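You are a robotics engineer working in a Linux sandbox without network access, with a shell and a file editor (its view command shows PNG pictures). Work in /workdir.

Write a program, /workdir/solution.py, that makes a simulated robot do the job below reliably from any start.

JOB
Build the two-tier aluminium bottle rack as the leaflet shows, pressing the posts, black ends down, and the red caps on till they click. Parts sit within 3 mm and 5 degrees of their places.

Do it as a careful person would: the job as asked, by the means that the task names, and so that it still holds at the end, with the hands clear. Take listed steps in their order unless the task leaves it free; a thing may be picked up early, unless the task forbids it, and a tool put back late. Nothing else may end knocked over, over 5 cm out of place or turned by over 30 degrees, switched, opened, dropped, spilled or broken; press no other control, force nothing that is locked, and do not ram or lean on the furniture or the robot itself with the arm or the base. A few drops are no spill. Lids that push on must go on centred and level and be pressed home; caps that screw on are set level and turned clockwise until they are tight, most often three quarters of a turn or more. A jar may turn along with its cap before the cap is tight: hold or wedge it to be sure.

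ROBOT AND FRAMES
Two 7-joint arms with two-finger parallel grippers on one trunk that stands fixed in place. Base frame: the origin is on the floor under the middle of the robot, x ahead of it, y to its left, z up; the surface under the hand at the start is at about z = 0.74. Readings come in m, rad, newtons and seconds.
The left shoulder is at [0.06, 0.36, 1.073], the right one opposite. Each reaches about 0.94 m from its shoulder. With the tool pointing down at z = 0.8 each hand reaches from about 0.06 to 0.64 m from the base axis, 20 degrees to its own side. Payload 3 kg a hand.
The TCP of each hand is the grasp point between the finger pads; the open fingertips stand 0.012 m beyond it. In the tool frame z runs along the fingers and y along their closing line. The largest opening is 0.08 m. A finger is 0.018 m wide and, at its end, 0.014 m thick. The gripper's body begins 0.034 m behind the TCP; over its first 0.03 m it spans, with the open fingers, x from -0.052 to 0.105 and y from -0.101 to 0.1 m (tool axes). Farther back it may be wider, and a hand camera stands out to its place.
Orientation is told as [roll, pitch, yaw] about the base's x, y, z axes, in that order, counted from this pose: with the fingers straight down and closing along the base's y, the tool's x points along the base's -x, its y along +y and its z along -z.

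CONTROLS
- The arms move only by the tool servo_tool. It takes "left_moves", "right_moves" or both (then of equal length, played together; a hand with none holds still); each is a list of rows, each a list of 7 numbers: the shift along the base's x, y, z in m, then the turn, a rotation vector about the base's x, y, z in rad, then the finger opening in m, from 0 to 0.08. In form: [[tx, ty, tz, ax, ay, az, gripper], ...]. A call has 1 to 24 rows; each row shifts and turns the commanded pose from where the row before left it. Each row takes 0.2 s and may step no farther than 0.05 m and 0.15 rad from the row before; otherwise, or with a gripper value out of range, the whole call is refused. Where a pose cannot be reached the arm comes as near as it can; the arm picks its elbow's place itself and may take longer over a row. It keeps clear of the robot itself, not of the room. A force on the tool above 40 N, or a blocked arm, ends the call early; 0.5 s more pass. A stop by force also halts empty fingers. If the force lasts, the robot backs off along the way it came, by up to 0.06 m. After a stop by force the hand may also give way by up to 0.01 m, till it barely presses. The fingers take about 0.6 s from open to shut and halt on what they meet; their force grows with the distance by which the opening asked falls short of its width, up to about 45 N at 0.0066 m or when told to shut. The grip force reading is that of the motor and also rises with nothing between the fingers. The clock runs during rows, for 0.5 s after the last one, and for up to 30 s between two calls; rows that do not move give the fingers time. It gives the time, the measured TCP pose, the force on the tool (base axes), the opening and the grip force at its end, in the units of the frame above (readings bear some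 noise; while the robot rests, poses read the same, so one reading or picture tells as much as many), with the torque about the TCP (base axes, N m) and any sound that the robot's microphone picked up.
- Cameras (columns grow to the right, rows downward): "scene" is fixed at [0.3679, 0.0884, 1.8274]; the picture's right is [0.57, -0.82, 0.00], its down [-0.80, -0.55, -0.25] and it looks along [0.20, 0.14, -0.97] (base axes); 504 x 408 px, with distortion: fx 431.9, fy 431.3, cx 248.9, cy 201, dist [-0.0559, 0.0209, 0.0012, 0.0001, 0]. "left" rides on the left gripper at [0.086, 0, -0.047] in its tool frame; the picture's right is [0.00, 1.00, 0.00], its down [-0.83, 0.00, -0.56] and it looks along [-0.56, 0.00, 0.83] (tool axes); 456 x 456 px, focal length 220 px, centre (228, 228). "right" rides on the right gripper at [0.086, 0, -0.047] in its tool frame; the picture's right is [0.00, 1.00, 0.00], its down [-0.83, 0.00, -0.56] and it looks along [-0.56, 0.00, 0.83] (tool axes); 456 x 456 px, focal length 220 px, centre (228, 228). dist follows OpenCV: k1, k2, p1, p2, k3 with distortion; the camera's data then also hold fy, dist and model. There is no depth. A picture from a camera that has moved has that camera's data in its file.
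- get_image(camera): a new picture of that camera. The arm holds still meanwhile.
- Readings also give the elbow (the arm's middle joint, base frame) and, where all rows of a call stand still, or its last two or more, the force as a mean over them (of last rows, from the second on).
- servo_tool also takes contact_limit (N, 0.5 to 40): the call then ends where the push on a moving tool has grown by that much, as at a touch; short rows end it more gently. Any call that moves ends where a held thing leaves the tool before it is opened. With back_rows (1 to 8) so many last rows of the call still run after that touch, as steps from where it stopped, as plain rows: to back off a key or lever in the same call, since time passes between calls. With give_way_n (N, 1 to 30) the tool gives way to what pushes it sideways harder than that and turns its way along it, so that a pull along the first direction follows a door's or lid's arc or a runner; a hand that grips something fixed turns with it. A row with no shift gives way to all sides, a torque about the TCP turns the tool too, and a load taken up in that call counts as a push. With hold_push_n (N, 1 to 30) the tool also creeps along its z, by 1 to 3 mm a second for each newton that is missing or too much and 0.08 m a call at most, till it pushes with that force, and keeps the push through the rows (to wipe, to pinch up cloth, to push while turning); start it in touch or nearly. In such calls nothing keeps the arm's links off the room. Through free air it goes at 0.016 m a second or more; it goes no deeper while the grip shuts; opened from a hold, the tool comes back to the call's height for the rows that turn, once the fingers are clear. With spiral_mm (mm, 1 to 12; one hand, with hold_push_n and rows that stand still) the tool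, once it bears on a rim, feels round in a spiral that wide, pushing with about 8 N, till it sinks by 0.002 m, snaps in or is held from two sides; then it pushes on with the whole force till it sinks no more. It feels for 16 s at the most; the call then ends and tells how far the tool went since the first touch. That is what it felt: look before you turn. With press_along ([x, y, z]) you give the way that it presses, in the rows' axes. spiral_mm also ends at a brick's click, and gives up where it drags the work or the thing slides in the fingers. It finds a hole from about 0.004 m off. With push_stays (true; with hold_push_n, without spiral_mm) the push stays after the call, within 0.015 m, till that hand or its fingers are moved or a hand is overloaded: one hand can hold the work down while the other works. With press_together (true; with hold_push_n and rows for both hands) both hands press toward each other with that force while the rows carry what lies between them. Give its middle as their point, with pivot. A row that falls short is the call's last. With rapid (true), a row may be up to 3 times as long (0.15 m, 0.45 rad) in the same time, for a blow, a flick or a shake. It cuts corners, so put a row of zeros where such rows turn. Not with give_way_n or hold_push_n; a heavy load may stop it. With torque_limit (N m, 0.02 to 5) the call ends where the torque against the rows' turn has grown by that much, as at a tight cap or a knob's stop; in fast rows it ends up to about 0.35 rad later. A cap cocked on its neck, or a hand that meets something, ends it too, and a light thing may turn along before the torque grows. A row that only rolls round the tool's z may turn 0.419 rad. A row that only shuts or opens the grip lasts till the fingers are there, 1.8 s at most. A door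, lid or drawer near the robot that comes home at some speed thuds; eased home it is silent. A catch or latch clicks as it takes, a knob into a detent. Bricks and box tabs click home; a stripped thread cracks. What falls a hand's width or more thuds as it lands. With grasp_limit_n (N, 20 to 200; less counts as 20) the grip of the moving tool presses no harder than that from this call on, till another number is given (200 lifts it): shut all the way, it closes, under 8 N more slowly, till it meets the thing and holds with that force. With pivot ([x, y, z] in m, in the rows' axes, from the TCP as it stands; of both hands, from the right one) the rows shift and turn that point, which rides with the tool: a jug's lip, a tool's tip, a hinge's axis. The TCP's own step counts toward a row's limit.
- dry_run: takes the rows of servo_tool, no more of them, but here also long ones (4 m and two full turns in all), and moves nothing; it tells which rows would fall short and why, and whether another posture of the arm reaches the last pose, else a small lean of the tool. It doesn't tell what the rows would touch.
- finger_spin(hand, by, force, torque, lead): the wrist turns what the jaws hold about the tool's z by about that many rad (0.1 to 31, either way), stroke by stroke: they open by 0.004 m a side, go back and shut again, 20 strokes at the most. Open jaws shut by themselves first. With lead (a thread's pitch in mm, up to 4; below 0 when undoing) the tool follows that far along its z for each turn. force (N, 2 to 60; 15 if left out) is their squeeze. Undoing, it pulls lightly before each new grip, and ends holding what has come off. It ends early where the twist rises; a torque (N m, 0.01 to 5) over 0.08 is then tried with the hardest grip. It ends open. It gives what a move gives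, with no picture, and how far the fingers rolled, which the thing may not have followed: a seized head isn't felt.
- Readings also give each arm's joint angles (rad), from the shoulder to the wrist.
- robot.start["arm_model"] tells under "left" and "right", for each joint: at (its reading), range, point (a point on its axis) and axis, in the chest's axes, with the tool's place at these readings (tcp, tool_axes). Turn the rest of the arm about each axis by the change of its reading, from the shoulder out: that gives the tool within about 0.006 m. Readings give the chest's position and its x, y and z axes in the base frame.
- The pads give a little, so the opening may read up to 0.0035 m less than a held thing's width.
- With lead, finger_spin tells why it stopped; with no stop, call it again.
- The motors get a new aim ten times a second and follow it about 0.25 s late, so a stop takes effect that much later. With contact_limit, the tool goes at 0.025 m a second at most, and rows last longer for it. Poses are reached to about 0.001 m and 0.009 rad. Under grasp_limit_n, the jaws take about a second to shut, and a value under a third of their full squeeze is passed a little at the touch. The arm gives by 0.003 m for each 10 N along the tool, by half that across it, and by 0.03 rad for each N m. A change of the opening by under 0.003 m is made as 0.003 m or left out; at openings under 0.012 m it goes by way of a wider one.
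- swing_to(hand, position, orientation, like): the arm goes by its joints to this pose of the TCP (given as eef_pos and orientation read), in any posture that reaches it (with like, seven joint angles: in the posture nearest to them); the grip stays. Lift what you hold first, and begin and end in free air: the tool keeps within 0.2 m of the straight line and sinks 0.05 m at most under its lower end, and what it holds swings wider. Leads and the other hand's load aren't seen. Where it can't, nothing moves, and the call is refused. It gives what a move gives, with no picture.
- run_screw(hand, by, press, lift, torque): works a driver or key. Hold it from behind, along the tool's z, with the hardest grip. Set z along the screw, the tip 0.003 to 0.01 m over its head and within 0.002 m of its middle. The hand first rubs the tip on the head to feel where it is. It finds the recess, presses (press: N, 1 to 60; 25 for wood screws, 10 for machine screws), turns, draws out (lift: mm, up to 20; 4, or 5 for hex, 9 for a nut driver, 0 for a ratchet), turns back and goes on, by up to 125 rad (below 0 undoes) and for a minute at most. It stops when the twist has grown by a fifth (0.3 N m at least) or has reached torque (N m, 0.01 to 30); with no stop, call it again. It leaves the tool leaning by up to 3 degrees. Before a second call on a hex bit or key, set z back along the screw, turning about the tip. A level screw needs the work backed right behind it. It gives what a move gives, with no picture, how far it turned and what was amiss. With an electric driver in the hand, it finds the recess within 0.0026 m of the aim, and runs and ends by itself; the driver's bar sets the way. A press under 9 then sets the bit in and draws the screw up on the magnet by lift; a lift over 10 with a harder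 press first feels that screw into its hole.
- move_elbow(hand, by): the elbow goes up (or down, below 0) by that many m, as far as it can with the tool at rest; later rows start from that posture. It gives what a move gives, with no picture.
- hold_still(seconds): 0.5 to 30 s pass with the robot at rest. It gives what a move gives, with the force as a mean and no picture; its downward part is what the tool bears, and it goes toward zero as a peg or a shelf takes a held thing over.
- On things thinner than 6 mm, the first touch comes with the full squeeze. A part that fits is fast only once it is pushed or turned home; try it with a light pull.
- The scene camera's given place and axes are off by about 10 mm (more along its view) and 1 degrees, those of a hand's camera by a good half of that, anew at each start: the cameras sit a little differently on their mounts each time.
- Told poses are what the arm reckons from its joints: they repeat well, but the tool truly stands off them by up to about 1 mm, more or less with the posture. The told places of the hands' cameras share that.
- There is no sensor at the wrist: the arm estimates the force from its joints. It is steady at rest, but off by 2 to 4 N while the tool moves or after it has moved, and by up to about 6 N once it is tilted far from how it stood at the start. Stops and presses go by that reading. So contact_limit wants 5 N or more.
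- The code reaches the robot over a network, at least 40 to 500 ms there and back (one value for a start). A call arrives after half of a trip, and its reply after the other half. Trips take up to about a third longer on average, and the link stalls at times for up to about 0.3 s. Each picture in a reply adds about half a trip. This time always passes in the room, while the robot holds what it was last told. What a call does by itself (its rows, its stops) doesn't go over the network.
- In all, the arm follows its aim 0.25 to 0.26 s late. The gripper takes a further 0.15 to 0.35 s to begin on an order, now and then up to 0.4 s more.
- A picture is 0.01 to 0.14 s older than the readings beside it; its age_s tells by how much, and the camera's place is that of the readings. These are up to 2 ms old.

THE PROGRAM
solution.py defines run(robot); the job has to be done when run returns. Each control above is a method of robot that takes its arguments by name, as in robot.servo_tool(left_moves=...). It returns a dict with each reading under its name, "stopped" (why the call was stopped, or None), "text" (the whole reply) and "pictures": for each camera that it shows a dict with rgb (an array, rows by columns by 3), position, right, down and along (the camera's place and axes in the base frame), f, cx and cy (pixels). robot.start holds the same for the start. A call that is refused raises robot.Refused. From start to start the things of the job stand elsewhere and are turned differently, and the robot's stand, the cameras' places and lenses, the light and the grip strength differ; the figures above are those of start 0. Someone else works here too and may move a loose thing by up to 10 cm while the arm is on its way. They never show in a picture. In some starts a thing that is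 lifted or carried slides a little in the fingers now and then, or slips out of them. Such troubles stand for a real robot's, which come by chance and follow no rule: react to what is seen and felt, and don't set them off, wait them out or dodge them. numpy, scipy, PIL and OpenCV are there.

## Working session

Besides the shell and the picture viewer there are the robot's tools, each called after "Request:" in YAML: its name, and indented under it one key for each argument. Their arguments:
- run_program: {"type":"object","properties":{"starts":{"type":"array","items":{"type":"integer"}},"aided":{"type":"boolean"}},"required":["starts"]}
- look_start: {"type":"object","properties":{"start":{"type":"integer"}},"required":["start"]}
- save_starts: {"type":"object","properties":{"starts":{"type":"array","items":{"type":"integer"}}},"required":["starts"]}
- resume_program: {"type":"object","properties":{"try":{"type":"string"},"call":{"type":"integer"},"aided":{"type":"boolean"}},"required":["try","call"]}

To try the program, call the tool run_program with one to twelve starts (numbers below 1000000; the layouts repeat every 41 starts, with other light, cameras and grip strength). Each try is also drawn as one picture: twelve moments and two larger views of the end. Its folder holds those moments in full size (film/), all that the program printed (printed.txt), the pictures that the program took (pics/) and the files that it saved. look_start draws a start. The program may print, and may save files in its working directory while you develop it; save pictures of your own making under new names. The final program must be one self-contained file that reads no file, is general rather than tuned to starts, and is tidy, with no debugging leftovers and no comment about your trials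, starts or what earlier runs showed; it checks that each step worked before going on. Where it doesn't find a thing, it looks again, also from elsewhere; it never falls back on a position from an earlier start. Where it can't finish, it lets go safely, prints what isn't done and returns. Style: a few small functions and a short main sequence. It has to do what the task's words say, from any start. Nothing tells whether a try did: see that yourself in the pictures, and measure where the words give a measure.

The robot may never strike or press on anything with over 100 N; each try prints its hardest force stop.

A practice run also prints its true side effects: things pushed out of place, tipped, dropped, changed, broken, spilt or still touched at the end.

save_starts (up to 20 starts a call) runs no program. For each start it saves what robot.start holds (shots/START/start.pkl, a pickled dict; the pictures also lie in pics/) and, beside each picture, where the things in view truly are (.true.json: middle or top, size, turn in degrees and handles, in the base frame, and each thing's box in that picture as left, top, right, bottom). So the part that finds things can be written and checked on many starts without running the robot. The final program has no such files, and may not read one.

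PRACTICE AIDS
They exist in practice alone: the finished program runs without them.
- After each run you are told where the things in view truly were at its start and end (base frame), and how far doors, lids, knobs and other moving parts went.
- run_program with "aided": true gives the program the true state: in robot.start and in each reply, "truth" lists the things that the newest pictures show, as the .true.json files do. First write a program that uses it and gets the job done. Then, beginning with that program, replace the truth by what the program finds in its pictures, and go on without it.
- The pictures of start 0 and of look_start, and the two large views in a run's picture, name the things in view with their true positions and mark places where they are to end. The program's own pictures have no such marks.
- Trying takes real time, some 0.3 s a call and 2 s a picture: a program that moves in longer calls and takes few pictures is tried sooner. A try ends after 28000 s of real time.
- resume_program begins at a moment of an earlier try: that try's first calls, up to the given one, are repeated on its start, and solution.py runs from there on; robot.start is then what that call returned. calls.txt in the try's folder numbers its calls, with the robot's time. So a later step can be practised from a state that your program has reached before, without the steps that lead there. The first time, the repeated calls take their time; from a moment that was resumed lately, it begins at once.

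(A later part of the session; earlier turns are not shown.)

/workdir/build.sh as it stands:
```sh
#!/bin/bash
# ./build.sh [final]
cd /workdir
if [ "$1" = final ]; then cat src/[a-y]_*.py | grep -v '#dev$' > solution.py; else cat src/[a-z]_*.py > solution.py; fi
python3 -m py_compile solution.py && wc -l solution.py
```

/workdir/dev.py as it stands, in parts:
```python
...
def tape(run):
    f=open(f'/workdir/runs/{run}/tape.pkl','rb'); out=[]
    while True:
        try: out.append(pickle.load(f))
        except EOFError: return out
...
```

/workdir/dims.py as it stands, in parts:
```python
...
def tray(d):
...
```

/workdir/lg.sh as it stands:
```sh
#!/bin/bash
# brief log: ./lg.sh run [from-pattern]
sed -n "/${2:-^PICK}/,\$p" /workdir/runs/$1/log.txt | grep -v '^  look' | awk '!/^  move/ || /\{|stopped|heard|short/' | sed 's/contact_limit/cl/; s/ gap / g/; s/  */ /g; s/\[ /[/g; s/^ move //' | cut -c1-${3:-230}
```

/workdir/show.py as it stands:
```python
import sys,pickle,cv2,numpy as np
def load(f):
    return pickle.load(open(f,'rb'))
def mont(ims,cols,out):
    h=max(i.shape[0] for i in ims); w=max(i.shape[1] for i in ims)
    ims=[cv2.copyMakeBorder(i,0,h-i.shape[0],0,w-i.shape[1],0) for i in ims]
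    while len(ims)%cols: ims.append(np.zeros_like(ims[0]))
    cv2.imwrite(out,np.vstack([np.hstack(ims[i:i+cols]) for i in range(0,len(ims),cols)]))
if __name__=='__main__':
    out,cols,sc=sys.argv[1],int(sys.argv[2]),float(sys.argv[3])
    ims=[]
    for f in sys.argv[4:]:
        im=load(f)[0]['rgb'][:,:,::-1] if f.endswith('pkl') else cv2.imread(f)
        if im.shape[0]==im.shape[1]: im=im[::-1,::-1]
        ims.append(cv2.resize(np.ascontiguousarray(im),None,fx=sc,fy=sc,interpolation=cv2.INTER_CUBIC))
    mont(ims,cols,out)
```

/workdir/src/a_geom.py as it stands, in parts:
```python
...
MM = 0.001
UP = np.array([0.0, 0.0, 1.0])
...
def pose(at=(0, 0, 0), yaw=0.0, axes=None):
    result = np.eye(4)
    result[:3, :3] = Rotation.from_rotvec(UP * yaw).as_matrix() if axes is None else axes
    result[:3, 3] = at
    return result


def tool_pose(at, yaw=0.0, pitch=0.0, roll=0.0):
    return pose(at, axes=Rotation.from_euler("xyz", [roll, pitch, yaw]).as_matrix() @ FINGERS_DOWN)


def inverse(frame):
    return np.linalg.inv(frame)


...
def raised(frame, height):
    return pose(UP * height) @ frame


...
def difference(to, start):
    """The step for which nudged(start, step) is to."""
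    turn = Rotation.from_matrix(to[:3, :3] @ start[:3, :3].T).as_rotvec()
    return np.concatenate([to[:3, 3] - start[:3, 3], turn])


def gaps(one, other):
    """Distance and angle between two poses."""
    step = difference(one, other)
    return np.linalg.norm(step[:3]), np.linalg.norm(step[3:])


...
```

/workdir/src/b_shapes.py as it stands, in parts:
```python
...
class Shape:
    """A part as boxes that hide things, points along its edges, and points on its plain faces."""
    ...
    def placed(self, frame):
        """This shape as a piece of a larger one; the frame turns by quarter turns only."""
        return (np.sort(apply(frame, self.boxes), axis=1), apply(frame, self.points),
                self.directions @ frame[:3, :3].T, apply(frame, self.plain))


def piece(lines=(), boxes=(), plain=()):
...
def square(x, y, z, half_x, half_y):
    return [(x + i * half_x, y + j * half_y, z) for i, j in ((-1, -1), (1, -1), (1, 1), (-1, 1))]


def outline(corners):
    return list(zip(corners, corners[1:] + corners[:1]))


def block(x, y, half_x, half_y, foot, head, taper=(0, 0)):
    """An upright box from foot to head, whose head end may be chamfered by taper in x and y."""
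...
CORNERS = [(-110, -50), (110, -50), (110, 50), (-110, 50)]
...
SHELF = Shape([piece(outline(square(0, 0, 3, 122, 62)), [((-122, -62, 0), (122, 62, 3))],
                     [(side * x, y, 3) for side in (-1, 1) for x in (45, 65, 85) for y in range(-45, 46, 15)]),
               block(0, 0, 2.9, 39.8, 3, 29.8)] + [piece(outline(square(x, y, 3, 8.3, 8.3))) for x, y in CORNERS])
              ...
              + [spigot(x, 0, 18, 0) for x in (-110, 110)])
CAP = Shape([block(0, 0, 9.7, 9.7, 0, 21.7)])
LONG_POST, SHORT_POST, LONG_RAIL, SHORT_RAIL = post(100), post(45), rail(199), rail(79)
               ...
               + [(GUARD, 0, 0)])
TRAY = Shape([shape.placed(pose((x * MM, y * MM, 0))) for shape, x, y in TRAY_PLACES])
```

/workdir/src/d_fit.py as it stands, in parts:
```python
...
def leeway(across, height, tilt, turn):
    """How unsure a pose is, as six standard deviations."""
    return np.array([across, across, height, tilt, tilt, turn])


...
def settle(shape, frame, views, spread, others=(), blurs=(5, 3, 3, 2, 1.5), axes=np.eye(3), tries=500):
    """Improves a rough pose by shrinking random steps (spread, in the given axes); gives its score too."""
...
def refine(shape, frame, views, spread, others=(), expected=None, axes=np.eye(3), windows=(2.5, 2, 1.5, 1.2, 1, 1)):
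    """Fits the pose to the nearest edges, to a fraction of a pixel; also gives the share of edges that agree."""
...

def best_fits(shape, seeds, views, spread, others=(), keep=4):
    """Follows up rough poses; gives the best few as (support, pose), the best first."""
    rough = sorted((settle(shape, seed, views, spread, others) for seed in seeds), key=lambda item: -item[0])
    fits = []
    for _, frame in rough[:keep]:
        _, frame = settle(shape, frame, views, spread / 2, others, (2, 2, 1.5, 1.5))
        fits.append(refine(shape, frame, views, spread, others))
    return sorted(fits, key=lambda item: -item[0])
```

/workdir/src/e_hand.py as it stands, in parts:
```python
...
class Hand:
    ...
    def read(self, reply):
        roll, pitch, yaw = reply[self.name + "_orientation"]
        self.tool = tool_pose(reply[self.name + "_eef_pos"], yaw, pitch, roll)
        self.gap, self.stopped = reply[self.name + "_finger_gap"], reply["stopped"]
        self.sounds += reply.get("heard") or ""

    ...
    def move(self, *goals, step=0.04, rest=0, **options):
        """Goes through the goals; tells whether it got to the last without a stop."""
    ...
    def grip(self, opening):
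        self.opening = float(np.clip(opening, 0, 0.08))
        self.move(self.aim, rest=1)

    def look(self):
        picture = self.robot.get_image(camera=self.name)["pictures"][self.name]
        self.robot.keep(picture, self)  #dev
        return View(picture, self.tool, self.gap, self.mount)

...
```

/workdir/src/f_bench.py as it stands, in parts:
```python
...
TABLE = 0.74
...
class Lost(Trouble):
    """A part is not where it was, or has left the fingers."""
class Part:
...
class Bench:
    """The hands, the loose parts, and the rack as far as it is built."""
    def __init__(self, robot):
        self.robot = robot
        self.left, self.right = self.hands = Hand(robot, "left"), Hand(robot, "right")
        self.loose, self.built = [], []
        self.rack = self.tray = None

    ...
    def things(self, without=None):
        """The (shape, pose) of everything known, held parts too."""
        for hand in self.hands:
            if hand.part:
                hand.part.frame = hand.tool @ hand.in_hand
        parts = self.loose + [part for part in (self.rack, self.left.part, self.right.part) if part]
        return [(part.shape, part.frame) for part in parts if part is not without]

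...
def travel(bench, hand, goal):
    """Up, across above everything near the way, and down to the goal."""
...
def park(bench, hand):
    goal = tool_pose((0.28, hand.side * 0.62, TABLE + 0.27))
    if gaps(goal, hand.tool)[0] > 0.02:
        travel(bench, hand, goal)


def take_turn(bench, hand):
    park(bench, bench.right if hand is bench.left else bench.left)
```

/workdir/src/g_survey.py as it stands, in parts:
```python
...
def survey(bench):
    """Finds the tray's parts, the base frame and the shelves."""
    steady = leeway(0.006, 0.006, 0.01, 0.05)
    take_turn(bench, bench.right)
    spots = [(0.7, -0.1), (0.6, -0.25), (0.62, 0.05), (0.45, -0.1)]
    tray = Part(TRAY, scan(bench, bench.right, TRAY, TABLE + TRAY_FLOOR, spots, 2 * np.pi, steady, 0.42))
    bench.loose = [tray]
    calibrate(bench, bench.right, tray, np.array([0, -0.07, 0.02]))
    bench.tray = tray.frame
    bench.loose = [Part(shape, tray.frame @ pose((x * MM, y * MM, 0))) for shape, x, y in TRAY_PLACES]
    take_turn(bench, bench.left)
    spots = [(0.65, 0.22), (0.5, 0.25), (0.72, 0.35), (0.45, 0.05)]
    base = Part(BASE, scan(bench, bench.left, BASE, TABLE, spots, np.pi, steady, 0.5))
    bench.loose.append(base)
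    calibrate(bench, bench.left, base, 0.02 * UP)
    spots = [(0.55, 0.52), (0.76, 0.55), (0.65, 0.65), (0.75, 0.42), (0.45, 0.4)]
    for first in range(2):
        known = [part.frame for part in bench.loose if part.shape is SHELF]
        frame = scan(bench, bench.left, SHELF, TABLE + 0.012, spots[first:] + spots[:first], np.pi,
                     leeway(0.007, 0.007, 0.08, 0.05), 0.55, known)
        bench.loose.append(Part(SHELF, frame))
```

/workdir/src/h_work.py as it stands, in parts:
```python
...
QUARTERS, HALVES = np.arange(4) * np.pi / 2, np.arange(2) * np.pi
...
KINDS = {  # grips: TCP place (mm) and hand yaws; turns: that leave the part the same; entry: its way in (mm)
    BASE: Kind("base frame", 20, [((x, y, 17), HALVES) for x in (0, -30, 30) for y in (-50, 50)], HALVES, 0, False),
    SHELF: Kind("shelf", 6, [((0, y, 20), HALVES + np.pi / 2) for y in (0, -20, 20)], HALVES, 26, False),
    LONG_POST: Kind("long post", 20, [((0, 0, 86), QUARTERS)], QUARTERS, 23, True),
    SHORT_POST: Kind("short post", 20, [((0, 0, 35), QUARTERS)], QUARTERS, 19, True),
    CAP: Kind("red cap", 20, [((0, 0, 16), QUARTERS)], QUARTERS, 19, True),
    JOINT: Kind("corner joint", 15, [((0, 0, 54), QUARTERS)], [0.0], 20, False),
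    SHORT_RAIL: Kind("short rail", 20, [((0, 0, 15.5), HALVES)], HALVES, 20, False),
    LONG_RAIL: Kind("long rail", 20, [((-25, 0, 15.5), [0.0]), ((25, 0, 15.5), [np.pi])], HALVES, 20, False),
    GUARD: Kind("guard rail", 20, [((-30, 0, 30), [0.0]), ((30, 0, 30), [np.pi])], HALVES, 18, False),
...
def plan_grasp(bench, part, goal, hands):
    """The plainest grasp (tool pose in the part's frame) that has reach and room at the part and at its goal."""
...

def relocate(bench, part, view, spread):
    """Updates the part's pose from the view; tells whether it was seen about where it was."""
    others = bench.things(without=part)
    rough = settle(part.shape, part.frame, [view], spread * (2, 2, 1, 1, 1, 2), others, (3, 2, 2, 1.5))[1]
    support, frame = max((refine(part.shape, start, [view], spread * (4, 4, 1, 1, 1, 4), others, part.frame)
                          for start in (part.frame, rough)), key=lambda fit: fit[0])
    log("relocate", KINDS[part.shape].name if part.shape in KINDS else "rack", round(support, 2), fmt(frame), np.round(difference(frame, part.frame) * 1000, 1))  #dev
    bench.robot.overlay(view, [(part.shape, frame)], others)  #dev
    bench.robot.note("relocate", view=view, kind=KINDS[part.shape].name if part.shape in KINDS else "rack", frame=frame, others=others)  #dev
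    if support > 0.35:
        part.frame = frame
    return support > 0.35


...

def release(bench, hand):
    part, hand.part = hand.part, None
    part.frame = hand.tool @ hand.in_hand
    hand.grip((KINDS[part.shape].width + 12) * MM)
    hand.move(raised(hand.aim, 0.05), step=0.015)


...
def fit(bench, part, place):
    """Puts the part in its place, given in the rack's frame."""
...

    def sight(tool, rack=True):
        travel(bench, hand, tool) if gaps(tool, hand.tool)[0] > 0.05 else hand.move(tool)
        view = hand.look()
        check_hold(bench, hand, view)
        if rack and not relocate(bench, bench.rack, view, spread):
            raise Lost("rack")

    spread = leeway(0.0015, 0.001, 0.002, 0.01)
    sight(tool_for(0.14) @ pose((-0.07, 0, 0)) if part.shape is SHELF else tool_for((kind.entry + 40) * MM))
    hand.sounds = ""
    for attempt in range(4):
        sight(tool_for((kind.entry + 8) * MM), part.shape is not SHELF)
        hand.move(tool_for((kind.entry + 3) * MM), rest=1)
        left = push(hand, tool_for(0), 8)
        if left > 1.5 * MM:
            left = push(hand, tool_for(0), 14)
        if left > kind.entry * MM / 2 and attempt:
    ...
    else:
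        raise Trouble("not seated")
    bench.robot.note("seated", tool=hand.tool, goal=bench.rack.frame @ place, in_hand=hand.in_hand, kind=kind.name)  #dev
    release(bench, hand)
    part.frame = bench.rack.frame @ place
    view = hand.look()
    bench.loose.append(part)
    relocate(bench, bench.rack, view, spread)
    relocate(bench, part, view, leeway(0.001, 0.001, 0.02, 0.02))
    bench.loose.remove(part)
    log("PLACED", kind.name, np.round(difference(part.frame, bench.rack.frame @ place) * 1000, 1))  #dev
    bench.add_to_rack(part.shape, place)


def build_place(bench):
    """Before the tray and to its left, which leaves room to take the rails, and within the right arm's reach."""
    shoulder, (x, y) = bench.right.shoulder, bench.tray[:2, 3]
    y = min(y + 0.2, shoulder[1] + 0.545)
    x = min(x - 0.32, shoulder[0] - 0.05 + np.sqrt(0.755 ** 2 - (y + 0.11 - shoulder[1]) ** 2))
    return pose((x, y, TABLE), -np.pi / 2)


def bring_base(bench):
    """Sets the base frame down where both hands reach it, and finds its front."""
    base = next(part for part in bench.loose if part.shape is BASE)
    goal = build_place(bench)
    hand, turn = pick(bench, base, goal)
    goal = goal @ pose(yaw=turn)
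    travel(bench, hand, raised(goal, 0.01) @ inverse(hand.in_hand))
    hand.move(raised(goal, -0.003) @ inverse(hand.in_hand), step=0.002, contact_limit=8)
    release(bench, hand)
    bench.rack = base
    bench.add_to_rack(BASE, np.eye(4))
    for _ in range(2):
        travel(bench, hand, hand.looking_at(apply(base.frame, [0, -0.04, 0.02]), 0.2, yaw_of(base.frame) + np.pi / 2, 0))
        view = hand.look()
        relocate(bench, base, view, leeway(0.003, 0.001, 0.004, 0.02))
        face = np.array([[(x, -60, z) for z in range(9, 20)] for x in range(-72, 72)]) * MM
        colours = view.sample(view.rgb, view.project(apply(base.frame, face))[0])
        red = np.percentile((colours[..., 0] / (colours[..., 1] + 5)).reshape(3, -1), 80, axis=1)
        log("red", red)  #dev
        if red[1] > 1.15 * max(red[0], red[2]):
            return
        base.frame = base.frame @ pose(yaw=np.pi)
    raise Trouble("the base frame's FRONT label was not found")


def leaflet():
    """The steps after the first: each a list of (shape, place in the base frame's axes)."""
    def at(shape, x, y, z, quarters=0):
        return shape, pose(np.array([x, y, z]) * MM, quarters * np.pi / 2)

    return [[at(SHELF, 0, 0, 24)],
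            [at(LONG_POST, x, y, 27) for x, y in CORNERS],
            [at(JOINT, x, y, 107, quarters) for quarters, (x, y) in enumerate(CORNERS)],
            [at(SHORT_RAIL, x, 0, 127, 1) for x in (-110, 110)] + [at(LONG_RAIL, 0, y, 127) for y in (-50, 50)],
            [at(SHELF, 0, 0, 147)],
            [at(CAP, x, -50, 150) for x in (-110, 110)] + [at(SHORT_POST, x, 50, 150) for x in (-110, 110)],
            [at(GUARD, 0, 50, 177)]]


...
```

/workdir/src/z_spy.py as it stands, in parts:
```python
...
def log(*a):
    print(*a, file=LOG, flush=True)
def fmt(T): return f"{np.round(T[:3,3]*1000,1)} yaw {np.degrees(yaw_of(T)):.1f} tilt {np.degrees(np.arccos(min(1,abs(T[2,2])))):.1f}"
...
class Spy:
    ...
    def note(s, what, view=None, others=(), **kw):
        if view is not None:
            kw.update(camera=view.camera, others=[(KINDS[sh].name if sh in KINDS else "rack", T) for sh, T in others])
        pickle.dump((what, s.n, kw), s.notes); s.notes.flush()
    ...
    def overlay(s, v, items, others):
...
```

View /workdir/v/m.png

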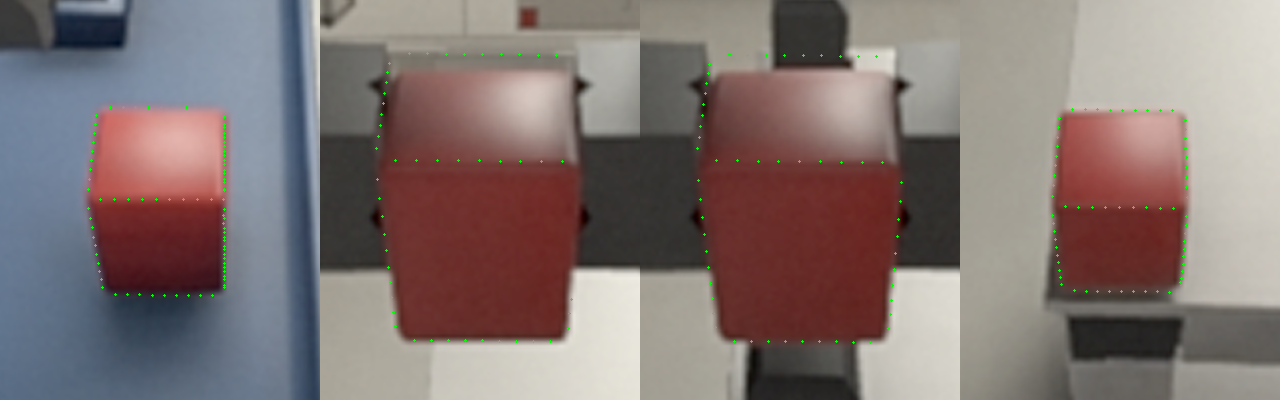

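```bash
cd /workdir && python3 - <<'E'
s=open('src/b_shapes.py').read()
s=s.replace('''TRAY = Shape(''','''RIM = Shape([piece(outline(square(0, -72.5, 8, 134 - inset, 148.5 - inset))) for inset in (0, 4)])
TRAY = Shape(''')
s=s.replace("CAP = Shape([block(0, 0, 9.7, 9.7, 0, 21.7)])","CAP = Shape([block(0, 0, 9.7, 9.7, 0.4, 21.5)])")
open('src/b_shapes.py','w').write(s)

s=open('src/d_fit.py').read()
s=s.replace('''def best_fits(''','''def follow(shape, frame, view, spreads, others, axes=np.eye(3)):
    """The fit near a known pose; each wider spread has to give a clearly better one to be believed."""
    fits = [refine(shape, frame, [view], spreads[0], others, frame, axes)]
    for rank, spread in enumerate(spreads):
        rough = settle(shape, frame, [view], spread, others, axes=axes)[1]
        support, found = refine(shape, rough, [view], spread, others, frame, axes)
        log("   tier", round(support, 2), np.round(np.kron(np.eye(2), axes.T) @ difference(found, frame) * 1000, 1))  #dev
        fits.append((support - 0.07 * rank, found))
    return max(fits, key=lambda fit: fit[0])


def best_fits(''')
open('src/d_fit.py','w').write(s)

s=open('src/f_bench.py').read()
s=s.replace("self.rack = self.tray = None","self.rack = self.rim = None")
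open('src/f_bench.py','w').write(s)
s=open('src/g_survey.py').read()
s=s.replace("    bench.tray = tray.frame\n","")
s=s.replace("    take_turn(bench, bench.left)\n","    bench.rim = Part(RIM, tray.frame)\n    bench.loose.append(bench.rim)\n    take_turn(bench, bench.left)\n")
open('src/g_survey.py','w').write(s)

s=open('src/h_work.py').read()
s=s.replace("bench.tray[:2, 3]","bench.rim.frame[:2, 3]")
s=s.replace('[((0, 0, 86), QUARTERS)]','[((0, 0, z), QUARTERS) for z in (82, 90)]')
s=s.replace('[((0, 0, 16), QUARTERS)]','[((0, 0, z), QUARTERS) for z in (16, 22)]')
s=s.replace('[((0, 0, 15.5), HALVES)]','[((0, 0, z), HALVES) for z in (15.5, 22)]')
s=s.replace('[((-25, 0, 15.5), [0.0]), ((25, 0, 15.5), [np.pi])]','[((x, 0, z), [yaw]) for z in (15.5, 22.5) for x, yaw in ((-25, 0), (25, np.pi))]')
s=s.replace("27) for x, y in CORNERS","28) for x, y in CORNERS").replace("107, quarters","108, quarters").replace(", 127",", 128").replace("0, 0, 147","0, 0, 148").replace(", 150)",", 152)").replace("50, 177","50, 179")
s=s.replace('QUARTERS, 23, True','QUARTERS, 22, True').replace('QUARTERS, 19, True','QUARTERS, 18, True')
a=s.index("def relocate"); b=s.index("def release")
s=s[:a]+'''STANDING = [leeway(0.002, 0.0005, 0.003, 0.02), leeway(0.007, 0.0005, 0.003, 0.06), leeway(0.006, 0.001, 0.1, 0.1)]
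LEANING = [leeway(0.002, 0.003, 0.03, 0.02), leeway(0.007, 0.004, 0.06, 0.05)]
BUILT = [leeway(0.002, 0.001, 0.002, 0.012), leeway(0.006, 0.001, 0.002, 0.05)]
HELD = [np.array([across, 0.001, down, 0.006, swing, 0.008])
        for across, down, swing in ((0.003, 0.0003, 0.012), (0.003, 0.002, 0.05), (0.007, 0.005, 0.15))]


def relocate(bench, part, view, spreads):
    """Updates the part's pose from the view; tells whether it was seen about where it was."""
    others = bench.things(without=part)
    support, frame = follow(part.shape, part.frame, view, spreads, others)
    log("relocate", KINDS[part.shape].name if part.shape in KINDS else "rack", round(support, 2), fmt(frame), np.round(difference(frame, part.frame) * 1000, 1))  #dev
    bench.robot.overlay(view, [(part.shape, frame)], others)  #dev
    bench.robot.note("relocate", view=view, kind=KINDS[part.shape].name if part.shape in KINDS else "rack", frame=frame, others=others)  #dev
    if support > 0.45:
        part.frame = frame
    return support > 0.45


def check_hold(bench, hand, view):
    """Updates how the part sits in the fingers."""
    if hand.gap < (KINDS[hand.part.shape].width - 3) * MM:
        raise Lost("dropped")
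    part, axes = hand.part, hand.tool[:3, :3]
    others = bench.things(without=part)
    pivot = pose(hand.in_hand[:3, :3].T @ hand.in_hand[:3, 3])
    shape, frame = Shape([part.shape.placed(pivot)]), part.frame @ inverse(pivot)
    support, found = follow(shape, frame, view, HELD, others, axes)
    log("hold", round(support, 2), np.round(np.kron(np.eye(2), axes.T) @ difference(found, frame) * 1000, 1))  #dev
    bench.robot.overlay(view, [(shape, found)], others)  #dev
    bench.robot.note("hold", view=view, kind=KINDS[part.shape].name, frame=found @ pivot, others=others)  #dev
    hand.in_hand = inverse(hand.tool) @ found @ pivot
    return support


def pick(bench, part, goal):
    """Takes the part up; gives the hand and the turn in which the part is to go to its goal."""
    kind = KINDS[part.shape]
    for _ in range(3):
        plan = plan_grasp(bench, part, goal, bench.hands)
        hand, before = plan.hand, part.frame
        log("PICK", kind.name, hand.name, fmt(plan.grasp), plan.turn, plan.opening)  #dev
        take_turn(bench, hand)
        hand.opening = plan.opening
        travel(bench, hand, raised(part.frame @ plan.grasp, 0.045))
        if not relocate(bench, part, hand.look(), LEANING if part.shape is SHELF else STANDING):
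            raise Lost("moved")
        if gaps(part.frame @ plan.grasp, before @ plan.grasp)[0] < 0.004:
            break
    hand.move(raised(part.frame @ plan.grasp, 0.03))
    hand.move(part.frame @ plan.grasp, step=0.005, contact_limit=8)
    hand.grip(0)
    bench.loose.remove(part)
    hand.part, hand.in_hand = part, inverse(hand.tool) @ part.frame
    check_hold(bench, hand, hand.look())  #dev
    hand.move(raised(hand.aim, 0.025), step=0.008)
    check_hold(bench, hand, hand.look())
    return hand, plan.turn


'''+s[b:]
s=s.replace("    spread = leeway(0.0015, 0.001, 0.002, 0.01)\n","").replace("bench.rack, view, spread)","bench.rack, view, BUILT)")
s=s.replace("relocate(bench, part, view, leeway(0.001, 0.001, 0.02, 0.02))","relocate(bench, part, view, [leeway(0.001, 0.001, 0.02, 0.02)])")
s=s.replace("relocate(bench, base, view, leeway(0.003, 0.001, 0.004, 0.02))","relocate(bench, base, view, BUILT)")
open('src/h_work.py','w').write(s)

s=open('src/z_spy.py').read()
s+='''
_run = run
def run(robot):
    global BENCH
    try:
        _run(robot)
    except Exception:
        b = BENCH
        log("EXC", __import__("traceback").format_exc()[-300:])
        for h in b.hands:
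            if h.aim[0, 3] > 0.3 and abs(h.aim[1, 3]) < 0.75 and gaps(h.aim, tool_pose((0.28, h.side * 0.62, TABLE + 0.27)))[0] > 0.03:
                h.look(); h.move(pose(UP * (1.04 - h.aim[2, 3])) @ h.aim); h.look(); park(b, h)
        b.robot.get_image(camera="scene")
        raise
_init = Bench.__init__
def _i(s, r):
    global BENCH
    BENCH = s; _init(s, r)
Bench.__init__ = _i
'''
open('src/z_spy.py','w').write(s)
E
sed -i "s/grep -v '^  look'/grep -v '^  look\\\\|^   tier'/" lg.sh; ./build.sh
```

```text
913 solution.py
```

Request:
run_program:
  starts: [1,2,3,4,6,7]

```text
start 1: the program crashed; ended at 613 s after 356 calls; force stops 0; side effects: none; picture: runs/011_start1/film.png
truly, at the start (base frame, m): rack base frame middle [0.691, 0.21, 0.765], turned -170.0 degrees; rack shelf middle [0.56, 0.477, 0.768], turned 157.0 degrees; rack shelf middle [0.792, 0.492, 0.773], turned -89.0 degrees; corner joint middle [0.723, -0.021, 0.775], turned -93.0 degrees; corner joint middle [0.72, -0.083, 0.775], turned -93.0 degrees; corner joint middle [0.716, -0.145, 0.775], turned -93.0 degrees; corner joint middle [0.713, -0.207, 0.775], turned -93.0 degrees; long rail middle [0.619, -0.086, 0.754], turned -93.0 degrees; short rail middle [0.669, -0.029, 0.754], turned -93.0 degrees; long rail middle [0.572, -0.083, 0.754], turned -93.0 degrees; short rail middle [0.663, -0.148, 0.754], turned -93.0 degrees; back guard rail middle [0.765, -0.116, 0.763], turned -93.0 degrees; long post middle [0.823, -0.006, 0.794], turned -93.0 degrees; long post middle [0.82, -0.051, 0.794], turned -93.0 degrees; long post middle [0.818, -0.096, 0.794], turned -93.0 degrees; long post middle [0.816, -0.141, 0.794], turned -93.0 degrees
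truly, at the end (base frame, m): rack base frame middle [0.447, 0.084, 0.765], turned -90.0 degrees; rack shelf middle [0.447, 0.084, 0.779], turned 90.0 degrees; rack shelf middle [0.448, 0.084, 0.903], turned -90.0 degrees; corner joint middle [0.404, -0.019, 0.879], turned 0.0 degrees; corner joint middle [0.404, 0.188, 0.879], turned -90.0 degrees; corner joint middle [0.49, -0.019, 0.879], turned 90.0 degrees; corner joint middle [0.49, 0.187, 0.879], turned -180.0 degrees; long rail middle [0.397, 0.084, 0.878], turned -90.0 degrees; short rail middle [0.447, -0.026, 0.878], turned 180.0 degrees; back guard rail middle [0.765, -0.116, 0.763], turned -93.0 degrees; long post middle [0.396, 0.194, 0.818], turned -90.0 degrees; long post middle [0.397, -0.026, 0.818], turned -180.0 degrees; long post middle [0.497, -0.026, 0.818], turned -180.0 degrees; short post middle [0.813, -0.186, 0.766], turned -93.0 degrees; red end cap middle [0.642, -0.218, 0.755], turned -93.0 degrees; short post middle [0.811, -0.231, 0.766], turned -93.0 degrees
Traceback (most recent call last):
  File "solution.py", line 900, in run
    _run(robot)
    ~~~~^^^^^^^
  File "solution.py", line 854, in run
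    fit(bench, part, place)
    ~~~^^^^^^^^^^^^^^^^^^^^
  File "solution.py", line 755, in fit
    hand, turn = pick(bench, part, bench.rack.frame @ place)
                 ~~~~^^^^^^^^^^^^^^^^^^^^^^^^^^^^^^^^^^^^^^^
  File "solution.py", line 724, in pick
    raise Lost("moved")
<run_path>.Lost: moved

start 2: the program crashed; ended at 241 s after 121 calls; force stops 0; side effects: none; picture: runs/011_start2/film.png
truly, at the start (base frame, m): rack base frame middle [0.711, 0.254, 0.765], turned -106.0 degrees; rack shelf middle [0.631, 0.545, 0.773], turned -90.0 degrees; rack shelf middle [0.797, 0.567, 0.773], turned -98.0 degrees; corner joint middle [0.709, 0.02, 0.775], turned -90.0 degrees; corner joint middle [0.709, -0.042, 0.775], turned -90.0 degrees; corner joint middle [0.709, -0.104, 0.775], turned -90.0 degrees; corner joint middle [0.709, -0.166, 0.775], turned -90.0 degrees; long rail middle [0.609, -0.049, 0.754], turned -90.0 degrees; short rail middle [0.656, 0.01, 0.754], turned -90.0 degrees; long rail middle [0.562, -0.049, 0.754], turned -90.0 degrees; short rail middle [0.656, -0.11, 0.754], turned -90.0 degrees; back guard rail middle [0.756, -0.072, 0.763], turned -90.0 degrees; long post middle [0.808, 0.041, 0.794], turned -90.0 degrees; long post middle [0.808, -0.004, 0.794], turned -90.0 degrees; long post middle [0.808, -0.049, 0.794], turned -90.0 degrees; long post middle [0.808, -0.094, 0.794], turned -90.0 degrees
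truly, at the end (base frame, m): rack base frame middle [0.438, 0.129, 0.765], turned -90.0 degrees; rack shelf middle [0.439, 0.129, 0.779], turned -90.0 degrees; rack shelf middle [0.797, 0.567, 0.773], turned -98.0 degrees; corner joint middle [0.709, 0.02, 0.775], turned -90.0 degrees; corner joint middle [0.709, -0.042, 0.775], turned -90.0 degrees; corner joint middle [0.709, -0.104, 0.775], turned -90.0 degrees; corner joint middle [0.709, -0.166, 0.775], turned -90.0 degrees; long rail middle [0.609, -0.049, 0.754], turned -90.0 degrees; short rail middle [0.656, 0.01, 0.754], turned -90.0 degrees; long rail middle [0.562, -0.049, 0.754], turned -90.0 degrees; short rail middle [0.656, -0.11, 0.754], turned -90.0 degrees; back guard rail middle [0.756, -0.072, 0.763], turned -90.0 degrees; long post middle [0.808, 0.041, 0.794], turned -90.0 degrees; long post middle [0.808, -0.004, 0.794], turned -90.0 degrees; long post middle [0.487, 0.239, 0.818], turned -180.0 degrees; long post middle [0.488, 0.019, 0.818], turned 180.0 degrees
Traceback (most recent call last):
  File "solution.py", line 900, in run
    _run(robot)
    ~~~~^^^^^^^
  File "solution.py", line 854, in run
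    fit(bench, part, place)
    ~~~^^^^^^^^^^^^^^^^^^^^
  File "solution.py", line 755, in fit
    hand, turn = pick(bench, part, bench.rack.frame @ place)
                 ~~~~^^^^^^^^^^^^^^^^^^^^^^^^^^^^^^^^^^^^^^^
  File "solution.py", line 717, in pick
    plan = plan_grasp(bench, part, goal, bench.hands)
  File "solution.py", line 675, in plan_grasp
    raise Trouble(f"no way to take the {kind.name}")
<run_path>.Trouble: no way to take the long post

start 3: the program crashed; ended at 195 s after 109 calls; force stops 0; side effects: none; picture: runs/011_start3/film.png
truly, at the start (base frame, m): rack base frame middle [0.651, 0.284, 0.765], turned -106.0 degrees; rack shelf middle [0.555, 0.602, 0.773], turned -106.0 degrees; rack shelf middle [0.731, 0.631, 0.773], turned -92.0 degrees; corner joint middle [0.67, 0.066, 0.775], turned -92.0 degrees; corner joint middle [0.668, 0.004, 0.775], turned -92.0 degrees; corner joint middle [0.666, -0.058, 0.775], turned -92.0 degrees; corner joint middle [0.664, -0.12, 0.775], turned -92.0 degrees; long rail middle [0.568, -0.001, 0.754], turned -92.0 degrees; short rail middle [0.616, 0.058, 0.754], turned -92.0 degrees; long rail middle [0.521, 0.001, 0.754], turned -92.0 degrees; short rail middle [0.613, -0.062, 0.754], turned -92.0 degrees; back guard rail middle [0.714, -0.027, 0.763], turned -92.0 degrees; long post middle [0.769, 0.084, 0.794], turned -92.0 degrees; long post middle [0.768, 0.039, 0.794], turned -92.0 degrees; long post middle [0.767, -0.006, 0.794], turned -92.0 degrees; long post middle [0.765, -0.051, 0.794], turned -92.0 degrees
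truly, at the end (base frame, m): rack base frame middle [0.394, 0.172, 0.765], turned -90.0 degrees; rack shelf middle [0.394, 0.172, 0.779], turned -90.0 degrees; rack shelf middle [0.731, 0.631, 0.773], turned -92.0 degrees; corner joint middle [0.668, 0.004, 0.775], turned -92.0 degrees; corner joint middle [0.666, -0.058, 0.775], turned -92.0 degrees; corner joint middle [0.664, -0.12, 0.775], turned -92.0 degrees; long rail middle [0.568, -0.001, 0.754], turned -92.0 degrees; short rail middle [0.616, 0.058, 0.754], turned -92.0 degrees; long rail middle [0.521, 0.001, 0.754], turned -92.0 degrees; short rail middle [0.613, -0.062, 0.754], turned -92.0 degrees; back guard rail middle [0.714, -0.027, 0.763], turned -92.0 degrees; long post middle [0.769, 0.084, 0.794], turned -92.0 degrees; long post middle [0.445, 0.282, 0.818], turned 179.0 degrees; short post middle [0.764, -0.096, 0.766], turned -92.0 degrees; red end cap middle [0.594, -0.133, 0.755], turned -92.0 degrees; short post middle [0.763, -0.141, 0.766], turned -92.0 degrees
Traceback (most recent call last):
  File "solution.py", line 900, in run
    _run(robot)
    ~~~~^^^^^^^
  File "solution.py", line 854, in run
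    fit(bench, part, place)
    ~~~^^^^^^^^^^^^^^^^^^^^
  File "solution.py", line 768, in fit
    sight(tool_for(0.14) @ pose((-0.07, 0, 0)) if part.shape is SHELF else tool_for((kind.entry + 40) * MM))
    ~~~~~^^^^^^^^^^^^^^^^^^^^^^^^^^^^^^^^^^^^^^^^^^^^^^^^^^^^^^^^^^^^^^^^^^^^^^^^^^^^^^^^^^^^^^^^^^^^^^^^^^^
  File "solution.py", line 764, in sight
    check_hold(bench, hand, view)
    ~~~~~~~~~~^^^^^^^^^^^^^^^^^^^
  File "solution.py", line 700, in check_hold
    raise Lost("dropped")
<run_path>.Lost: dropped

start 4: the program crashed; ended at 224 s after 121 calls; force stops 0; side effects: none; picture: runs/011_start4/film.png
truly, at the start (base frame, m): rack base frame middle [0.685, 0.273, 0.765], turned 29.0 degrees; rack shelf middle [0.61, 0.557, 0.773], turned -100.0 degrees; rack shelf middle [0.779, 0.545, 0.773], turned -90.0 degrees; corner joint middle [0.723, 0.028, 0.775], turned -95.0 degrees; corner joint middle [0.717, -0.034, 0.775], turned -95.0 degrees; corner joint middle [0.712, -0.096, 0.775], turned -95.0 degrees; corner joint middle [0.707, -0.158, 0.775], turned -95.0 degrees; long rail middle [0.617, -0.033, 0.754], turned -95.0 degrees; short rail middle [0.669, 0.022, 0.754], turned -95.0 degrees; long rail middle [0.57, -0.029, 0.754], turned -95.0 degrees; short rail middle [0.659, -0.097, 0.754], turned -95.0 degrees; back guard rail middle [0.762, -0.068, 0.763], turned -95.0 degrees; long post middle [0.823, 0.039, 0.794], turned -95.0 degrees; long post middle [0.819, -0.005, 0.794], turned -95.0 degrees; long post middle [0.815, -0.05, 0.794], turned -95.0 degrees; long post middle [0.811, -0.095, 0.794], turned -95.0 degrees
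truly, at the end (base frame, m): rack base frame middle [0.443, 0.134, 0.765], turned -91.0 degrees; rack shelf middle [0.444, 0.134, 0.779], turned -91.0 degrees; rack shelf middle [0.779, 0.545, 0.773], turned -90.0 degrees; corner joint middle [0.723, 0.028, 0.775], turned -95.0 degrees; corner joint middle [0.717, -0.034, 0.775], turned -95.0 degrees; corner joint middle [0.712, -0.096, 0.775], turned -95.0 degrees; corner joint middle [0.707, -0.158, 0.775], turned -95.0 degrees; long rail middle [0.617, -0.033, 0.754], turned -95.0 degrees; short rail middle [0.669, 0.022, 0.754], turned -95.0 degrees; long rail middle [0.57, -0.029, 0.754], turned -95.0 degrees; short rail middle [0.659, -0.097, 0.754], turned -95.0 degrees; back guard rail middle [0.762, -0.068, 0.763], turned -95.0 degrees; long post middle [0.823, 0.039, 0.794], turned -95.0 degrees; long post middle [0.819, -0.005, 0.794], turned -95.0 degrees; long post middle [0.491, 0.023, 0.818], turned 179.0 degrees; long post middle [0.495, 0.243, 0.818], turned 179.0 degrees
Traceback (most recent call last):
  File "solution.py", line 900, in run
    _run(robot)
    ~~~~^^^^^^^
  File "solution.py", line 854, in run
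    fit(bench, part, place)
    ~~~^^^^^^^^^^^^^^^^^^^^
  File "solution.py", line 755, in fit
    hand, turn = pick(bench, part, bench.rack.frame @ place)
                 ~~~~^^^^^^^^^^^^^^^^^^^^^^^^^^^^^^^^^^^^^^^
  File "solution.py", line 717, in pick
    plan = plan_grasp(bench, part, goal, bench.hands)
  File "solution.py", line 675, in plan_grasp
    raise Trouble(f"no way to take the {kind.name}")
<run_path>.Trouble: no way to take the long post

start 6: the program ran to its end; ended at 768 s after 469 calls; force stops 0; side effects: none; picture: runs/011_start6/film.png
truly, at the start (base frame, m): rack base frame middle [0.564, 0.212, 0.765], turned -34.0 degrees; rack shelf middle [0.532, 0.562, 0.771], turned 131.0 degrees; rack shelf middle [0.737, 0.567, 0.773], turned -90.0 degrees; corner joint middle [0.644, 0.017, 0.775], turned -82.0 degrees; corner joint middle [0.653, -0.045, 0.775], turned -82.0 degrees; corner joint middle [0.662, -0.106, 0.775], turned -82.0 degrees; corner joint middle [0.67, -0.168, 0.775], turned -82.0 degrees; long rail middle [0.555, -0.067, 0.754], turned -82.0 degrees; short rail middle [0.593, -0.001, 0.754], turned -82.0 degrees; long rail middle [0.508, -0.073, 0.754], turned -82.0 degrees; short rail middle [0.61, -0.12, 0.754], turned -82.0 degrees; back guard rail middle [0.704, -0.068, 0.763], turned -82.0 degrees; long post middle [0.739, 0.051, 0.794], turned -82.0 degrees; long post middle [0.746, 0.006, 0.794], turned -82.0 degrees; long post middle [0.752, -0.038, 0.794], turned -82.0 degrees; long post middle [0.758, -0.083, 0.794], turned -82.0 degrees
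truly, at the end (base frame, m): rack shelf middle [0.384, 0.131, 0.779], turned 90.0 degrees; rack shelf middle [0.384, 0.131, 0.903], turned -90.0 degrees; corner joint middle [0.428, 0.028, 0.879], turned 90.0 degrees; corner joint middle [0.428, 0.234, 0.879], turned -180.0 degrees; corner joint middle [0.341, 0.027, 0.879], turned 0.0 degrees; corner joint middle [0.342, 0.233, 0.879], turned -90.0 degrees; long rail middle [0.334, 0.13, 0.878], turned -90.0 degrees; back guard rail middle [0.335, 0.13, 0.938], turned -90.0 degrees; long post middle [0.335, 0.02, 0.818], turned -180.0 degrees; long post middle [0.335, 0.24, 0.818], turned -90.0 degrees; short post middle [0.335, 0.02, 0.915], turned -180.0 degrees; red end cap middle [0.435, 0.241, 0.903], turned -90.0 degrees; short post middle [0.335, 0.24, 0.915], turned -90.0 degrees; red end cap middle [0.435, 0.021, 0.903], turned -90.0 degrees

start 7: the program crashed; ended at 699 s after 415 calls; force stops 0; side effects: rack cap is still touched; picture: runs/011_start7/film.png
truly, at the start (base frame, m): rack base frame middle [0.643, 0.235, 0.765], turned -161.0 degrees; rack shelf middle [0.506, 0.489, 0.768], turned 9.0 degrees; rack shelf middle [0.752, 0.532, 0.772], turned 84.0 degrees; corner joint middle [0.68, 0.077, 0.775], turned -90.0 degrees; corner joint middle [0.68, 0.015, 0.775], turned -90.0 degrees; corner joint middle [0.68, -0.047, 0.775], turned -90.0 degrees; corner joint middle [0.68, -0.109, 0.775], turned -90.0 degrees; long rail middle [0.58, 0.007, 0.754], turned -90.0 degrees; short rail middle [0.627, 0.067, 0.754], turned -90.0 degrees; long rail middle [0.533, 0.007, 0.754], turned -90.0 degrees; short rail middle [0.627, -0.053, 0.754], turned -90.0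 degrees; back guard rail middle [0.727, -0.015, 0.763], turned -90.0 degrees; long post middle [0.779, 0.098, 0.794], turned -90.0 degrees; long post middle [0.779, 0.053, 0.794], turned -90.0 degrees; long post middle [0.779, 0.008, 0.794], turned -90.0 degrees; long post middle [0.779, -0.037, 0.794], turned -90.0 degrees
truly, at the end (base frame, m): rack shelf middle [0.388, 0.187, 0.779], turned 91.0 degrees; rack shelf middle [0.387, 0.188, 0.903], turned 90.0 degrees; corner joint middle [0.431, 0.085, 0.879], turned 90.0 degrees; corner joint middle [0.43, 0.291, 0.879], turned -180.0 degrees; corner joint middle [0.345, 0.084, 0.879], turned 0.0 degrees; corner joint middle [0.344, 0.29, 0.879], turned -90.0 degrees; long rail middle [0.337, 0.187, 0.878], turned -90.0 degrees; back guard rail middle [0.727, -0.015, 0.763], turned -90.0 degrees; long post middle [0.337, 0.297, 0.818], turned -180.0 degrees; long post middle [0.338, 0.077, 0.818], turned -90.0 degrees; short post middle [0.779, -0.082, 0.766], turned -90.0 degrees; red end cap middle [0.278, -0.62, 0.997], turned -90.0 degrees; short post middle [0.779, -0.127, 0.766], turned -90.0 degrees; red end cap middle [0.438, 0.078, 0.903], turned -90.0 degrees
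Traceback (most recent call last):
  File "solution.py", line 900, in run
    _run(robot)
    ~~~~^^^^^^^
  File "solution.py", line 854, in run
    fit(bench, part, place)
    ~~~^^^^^^^^^^^^^^^^^^^^
  File "solution.py", line 786, in fit
    raise Trouble("not seated")
<run_path>.Trouble: not seated
```

```bash
cd /workdir; tail -n 24 runs/011_start3/log.txt | grep -v '^   tier' | cut -c1-260 | head -16; echo; grep -A12 '^PICK red' runs/011_start1/log.txt | cut -c1-160 | head -14; ls runs/011_start3/pics | tail -8; python3 - <<'E'
from dev import *
ims=[]
tp=tape('011_start3'); L=[n for n,t in enumerate(tp) if t[0]=='get_image']; print(L[-6:])
for n in (L[-5],L[-2]): ims.append(tp[n][2]['pictures']['right']['rgb'][::-1,::-1,::-1])
ims.append(tp[L[-1]][2]['pictures']['scene']['rgb'][:,:,::-1])
im=cv2.imread(sorted(glob.glob('runs/011_start1/o*.jpg'))[-1])[::-1,::-1]
ims.append(np.ascontiguousarray(im[300:756,228:684]))
mont([np.ascontiguousarray(i) for i in ims],2,'v/m.png')
E
```

```text
hold 0.88 [-0.2  0.1 -0.1  1.4 -0.8 -0.8]
  move right [766.   -7.1 849.8] yaw 88.0 tilt 0.2 err [-0.  -0.1 -0.8 -1.5  0.9 -0.6] gap 0.0195  #101 t=184.0 F=[1.4, -1.5, -1.3] 
  look #102 right
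hold 0.85 [-0.   0.3 -0.1  0.1 -4.7 -5.5]
  move right [766.4  -6.4 944.1] yaw 88.0 tilt 0.1 err [ 0.4  0.6 -0.4  0.9  0.6 -0.5] gap 0.0  #103 t=186.0 F=[1.2, -0.3, -1.4] stopped in row 3 (right hand): the held thing left the tool; the commanded pose is now the measured one
  look #104 right
EXC ^^^^^^^^^^^^^^^^^^^^^^^^^^^^^^^^^^^^^^^^^^^^^^^^^^^^^^^^^^^^^^^^^^^^^^^^^^^^^^^^^^^^^^^^^^^^^
  File "solution.py", line 764, in sight
    check_hold(bench, hand, view)
    ~~~~~~~~~~^^^^^^^^^^^^^^^^^^^
  File "solution.py", line 700, in check_hold
    raise Lost("dropped")
<run_path>.Lost: dropped

  look #105 right
  move right [ 765.5   -8.2 1029.1] yaw 88.0 tilt 0.0 err [ -0.9  -1.8 -10.9  -0.1  -2.    0. ] gap 0.0  #106 t=188.3 F=[-1.0, 0.1, -1.4] 

PICK red cap right [ 0.  0. 22.] yaw 90.0 tilt 0.0 0.0 0.034
  move left [ 280.1  620.4 1009.8] yaw -0.1 tilt 0.3 err [ 0.1  0.4 -0.2 -5.   0.  -2. ] gap 0.0178  #349 t=603.0 F=[0.8, -0.6, 0.0] 
  move right [ 581.5 -214.6  809.5] yaw -3.3 tilt 0.4 err [-0.9  0.3 -1.6  3.4  6.   0.1] gap 0.0348  #350 t=606.5 F=[-0.8, 1.7, -0.5] 
  look #351 right
   tier 0.18 [ 7.8 -4.6  0.6  0.2  0.4  2. ]
   tier 0.48 [ 34.6  -1.4   0.2  -0.1   0.1 -54.2]
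   tier 0.51 [ 38.8  -0.7   1.5  62.4  60.1 -80. ]
relocate red cap 0.41 [ 617.  -216.3  743.9] yaw -96.4 tilt 0.1 [ 34.6  -1.4   0.2  -0.1   0.1 -54.2]
EXC fit(bench, part, place)
    ~~~^^^^^^^^^^^^^^^^^^^^
  File "solution.py", line 755, in fit
    hand, turn = pick(bench, part, bench.rack.frame @ place)
                 ~~~~^^^^^^^^^^^^^^^^^^^^^^^^^^^^^^^^^^^^^^^
126_right.json
126_right.png
127_right.json
127_right.png
130_right.json
130_right.png
132_scene.json
132_scene.png
[100, 102, 104, 105, 107, 109]
```

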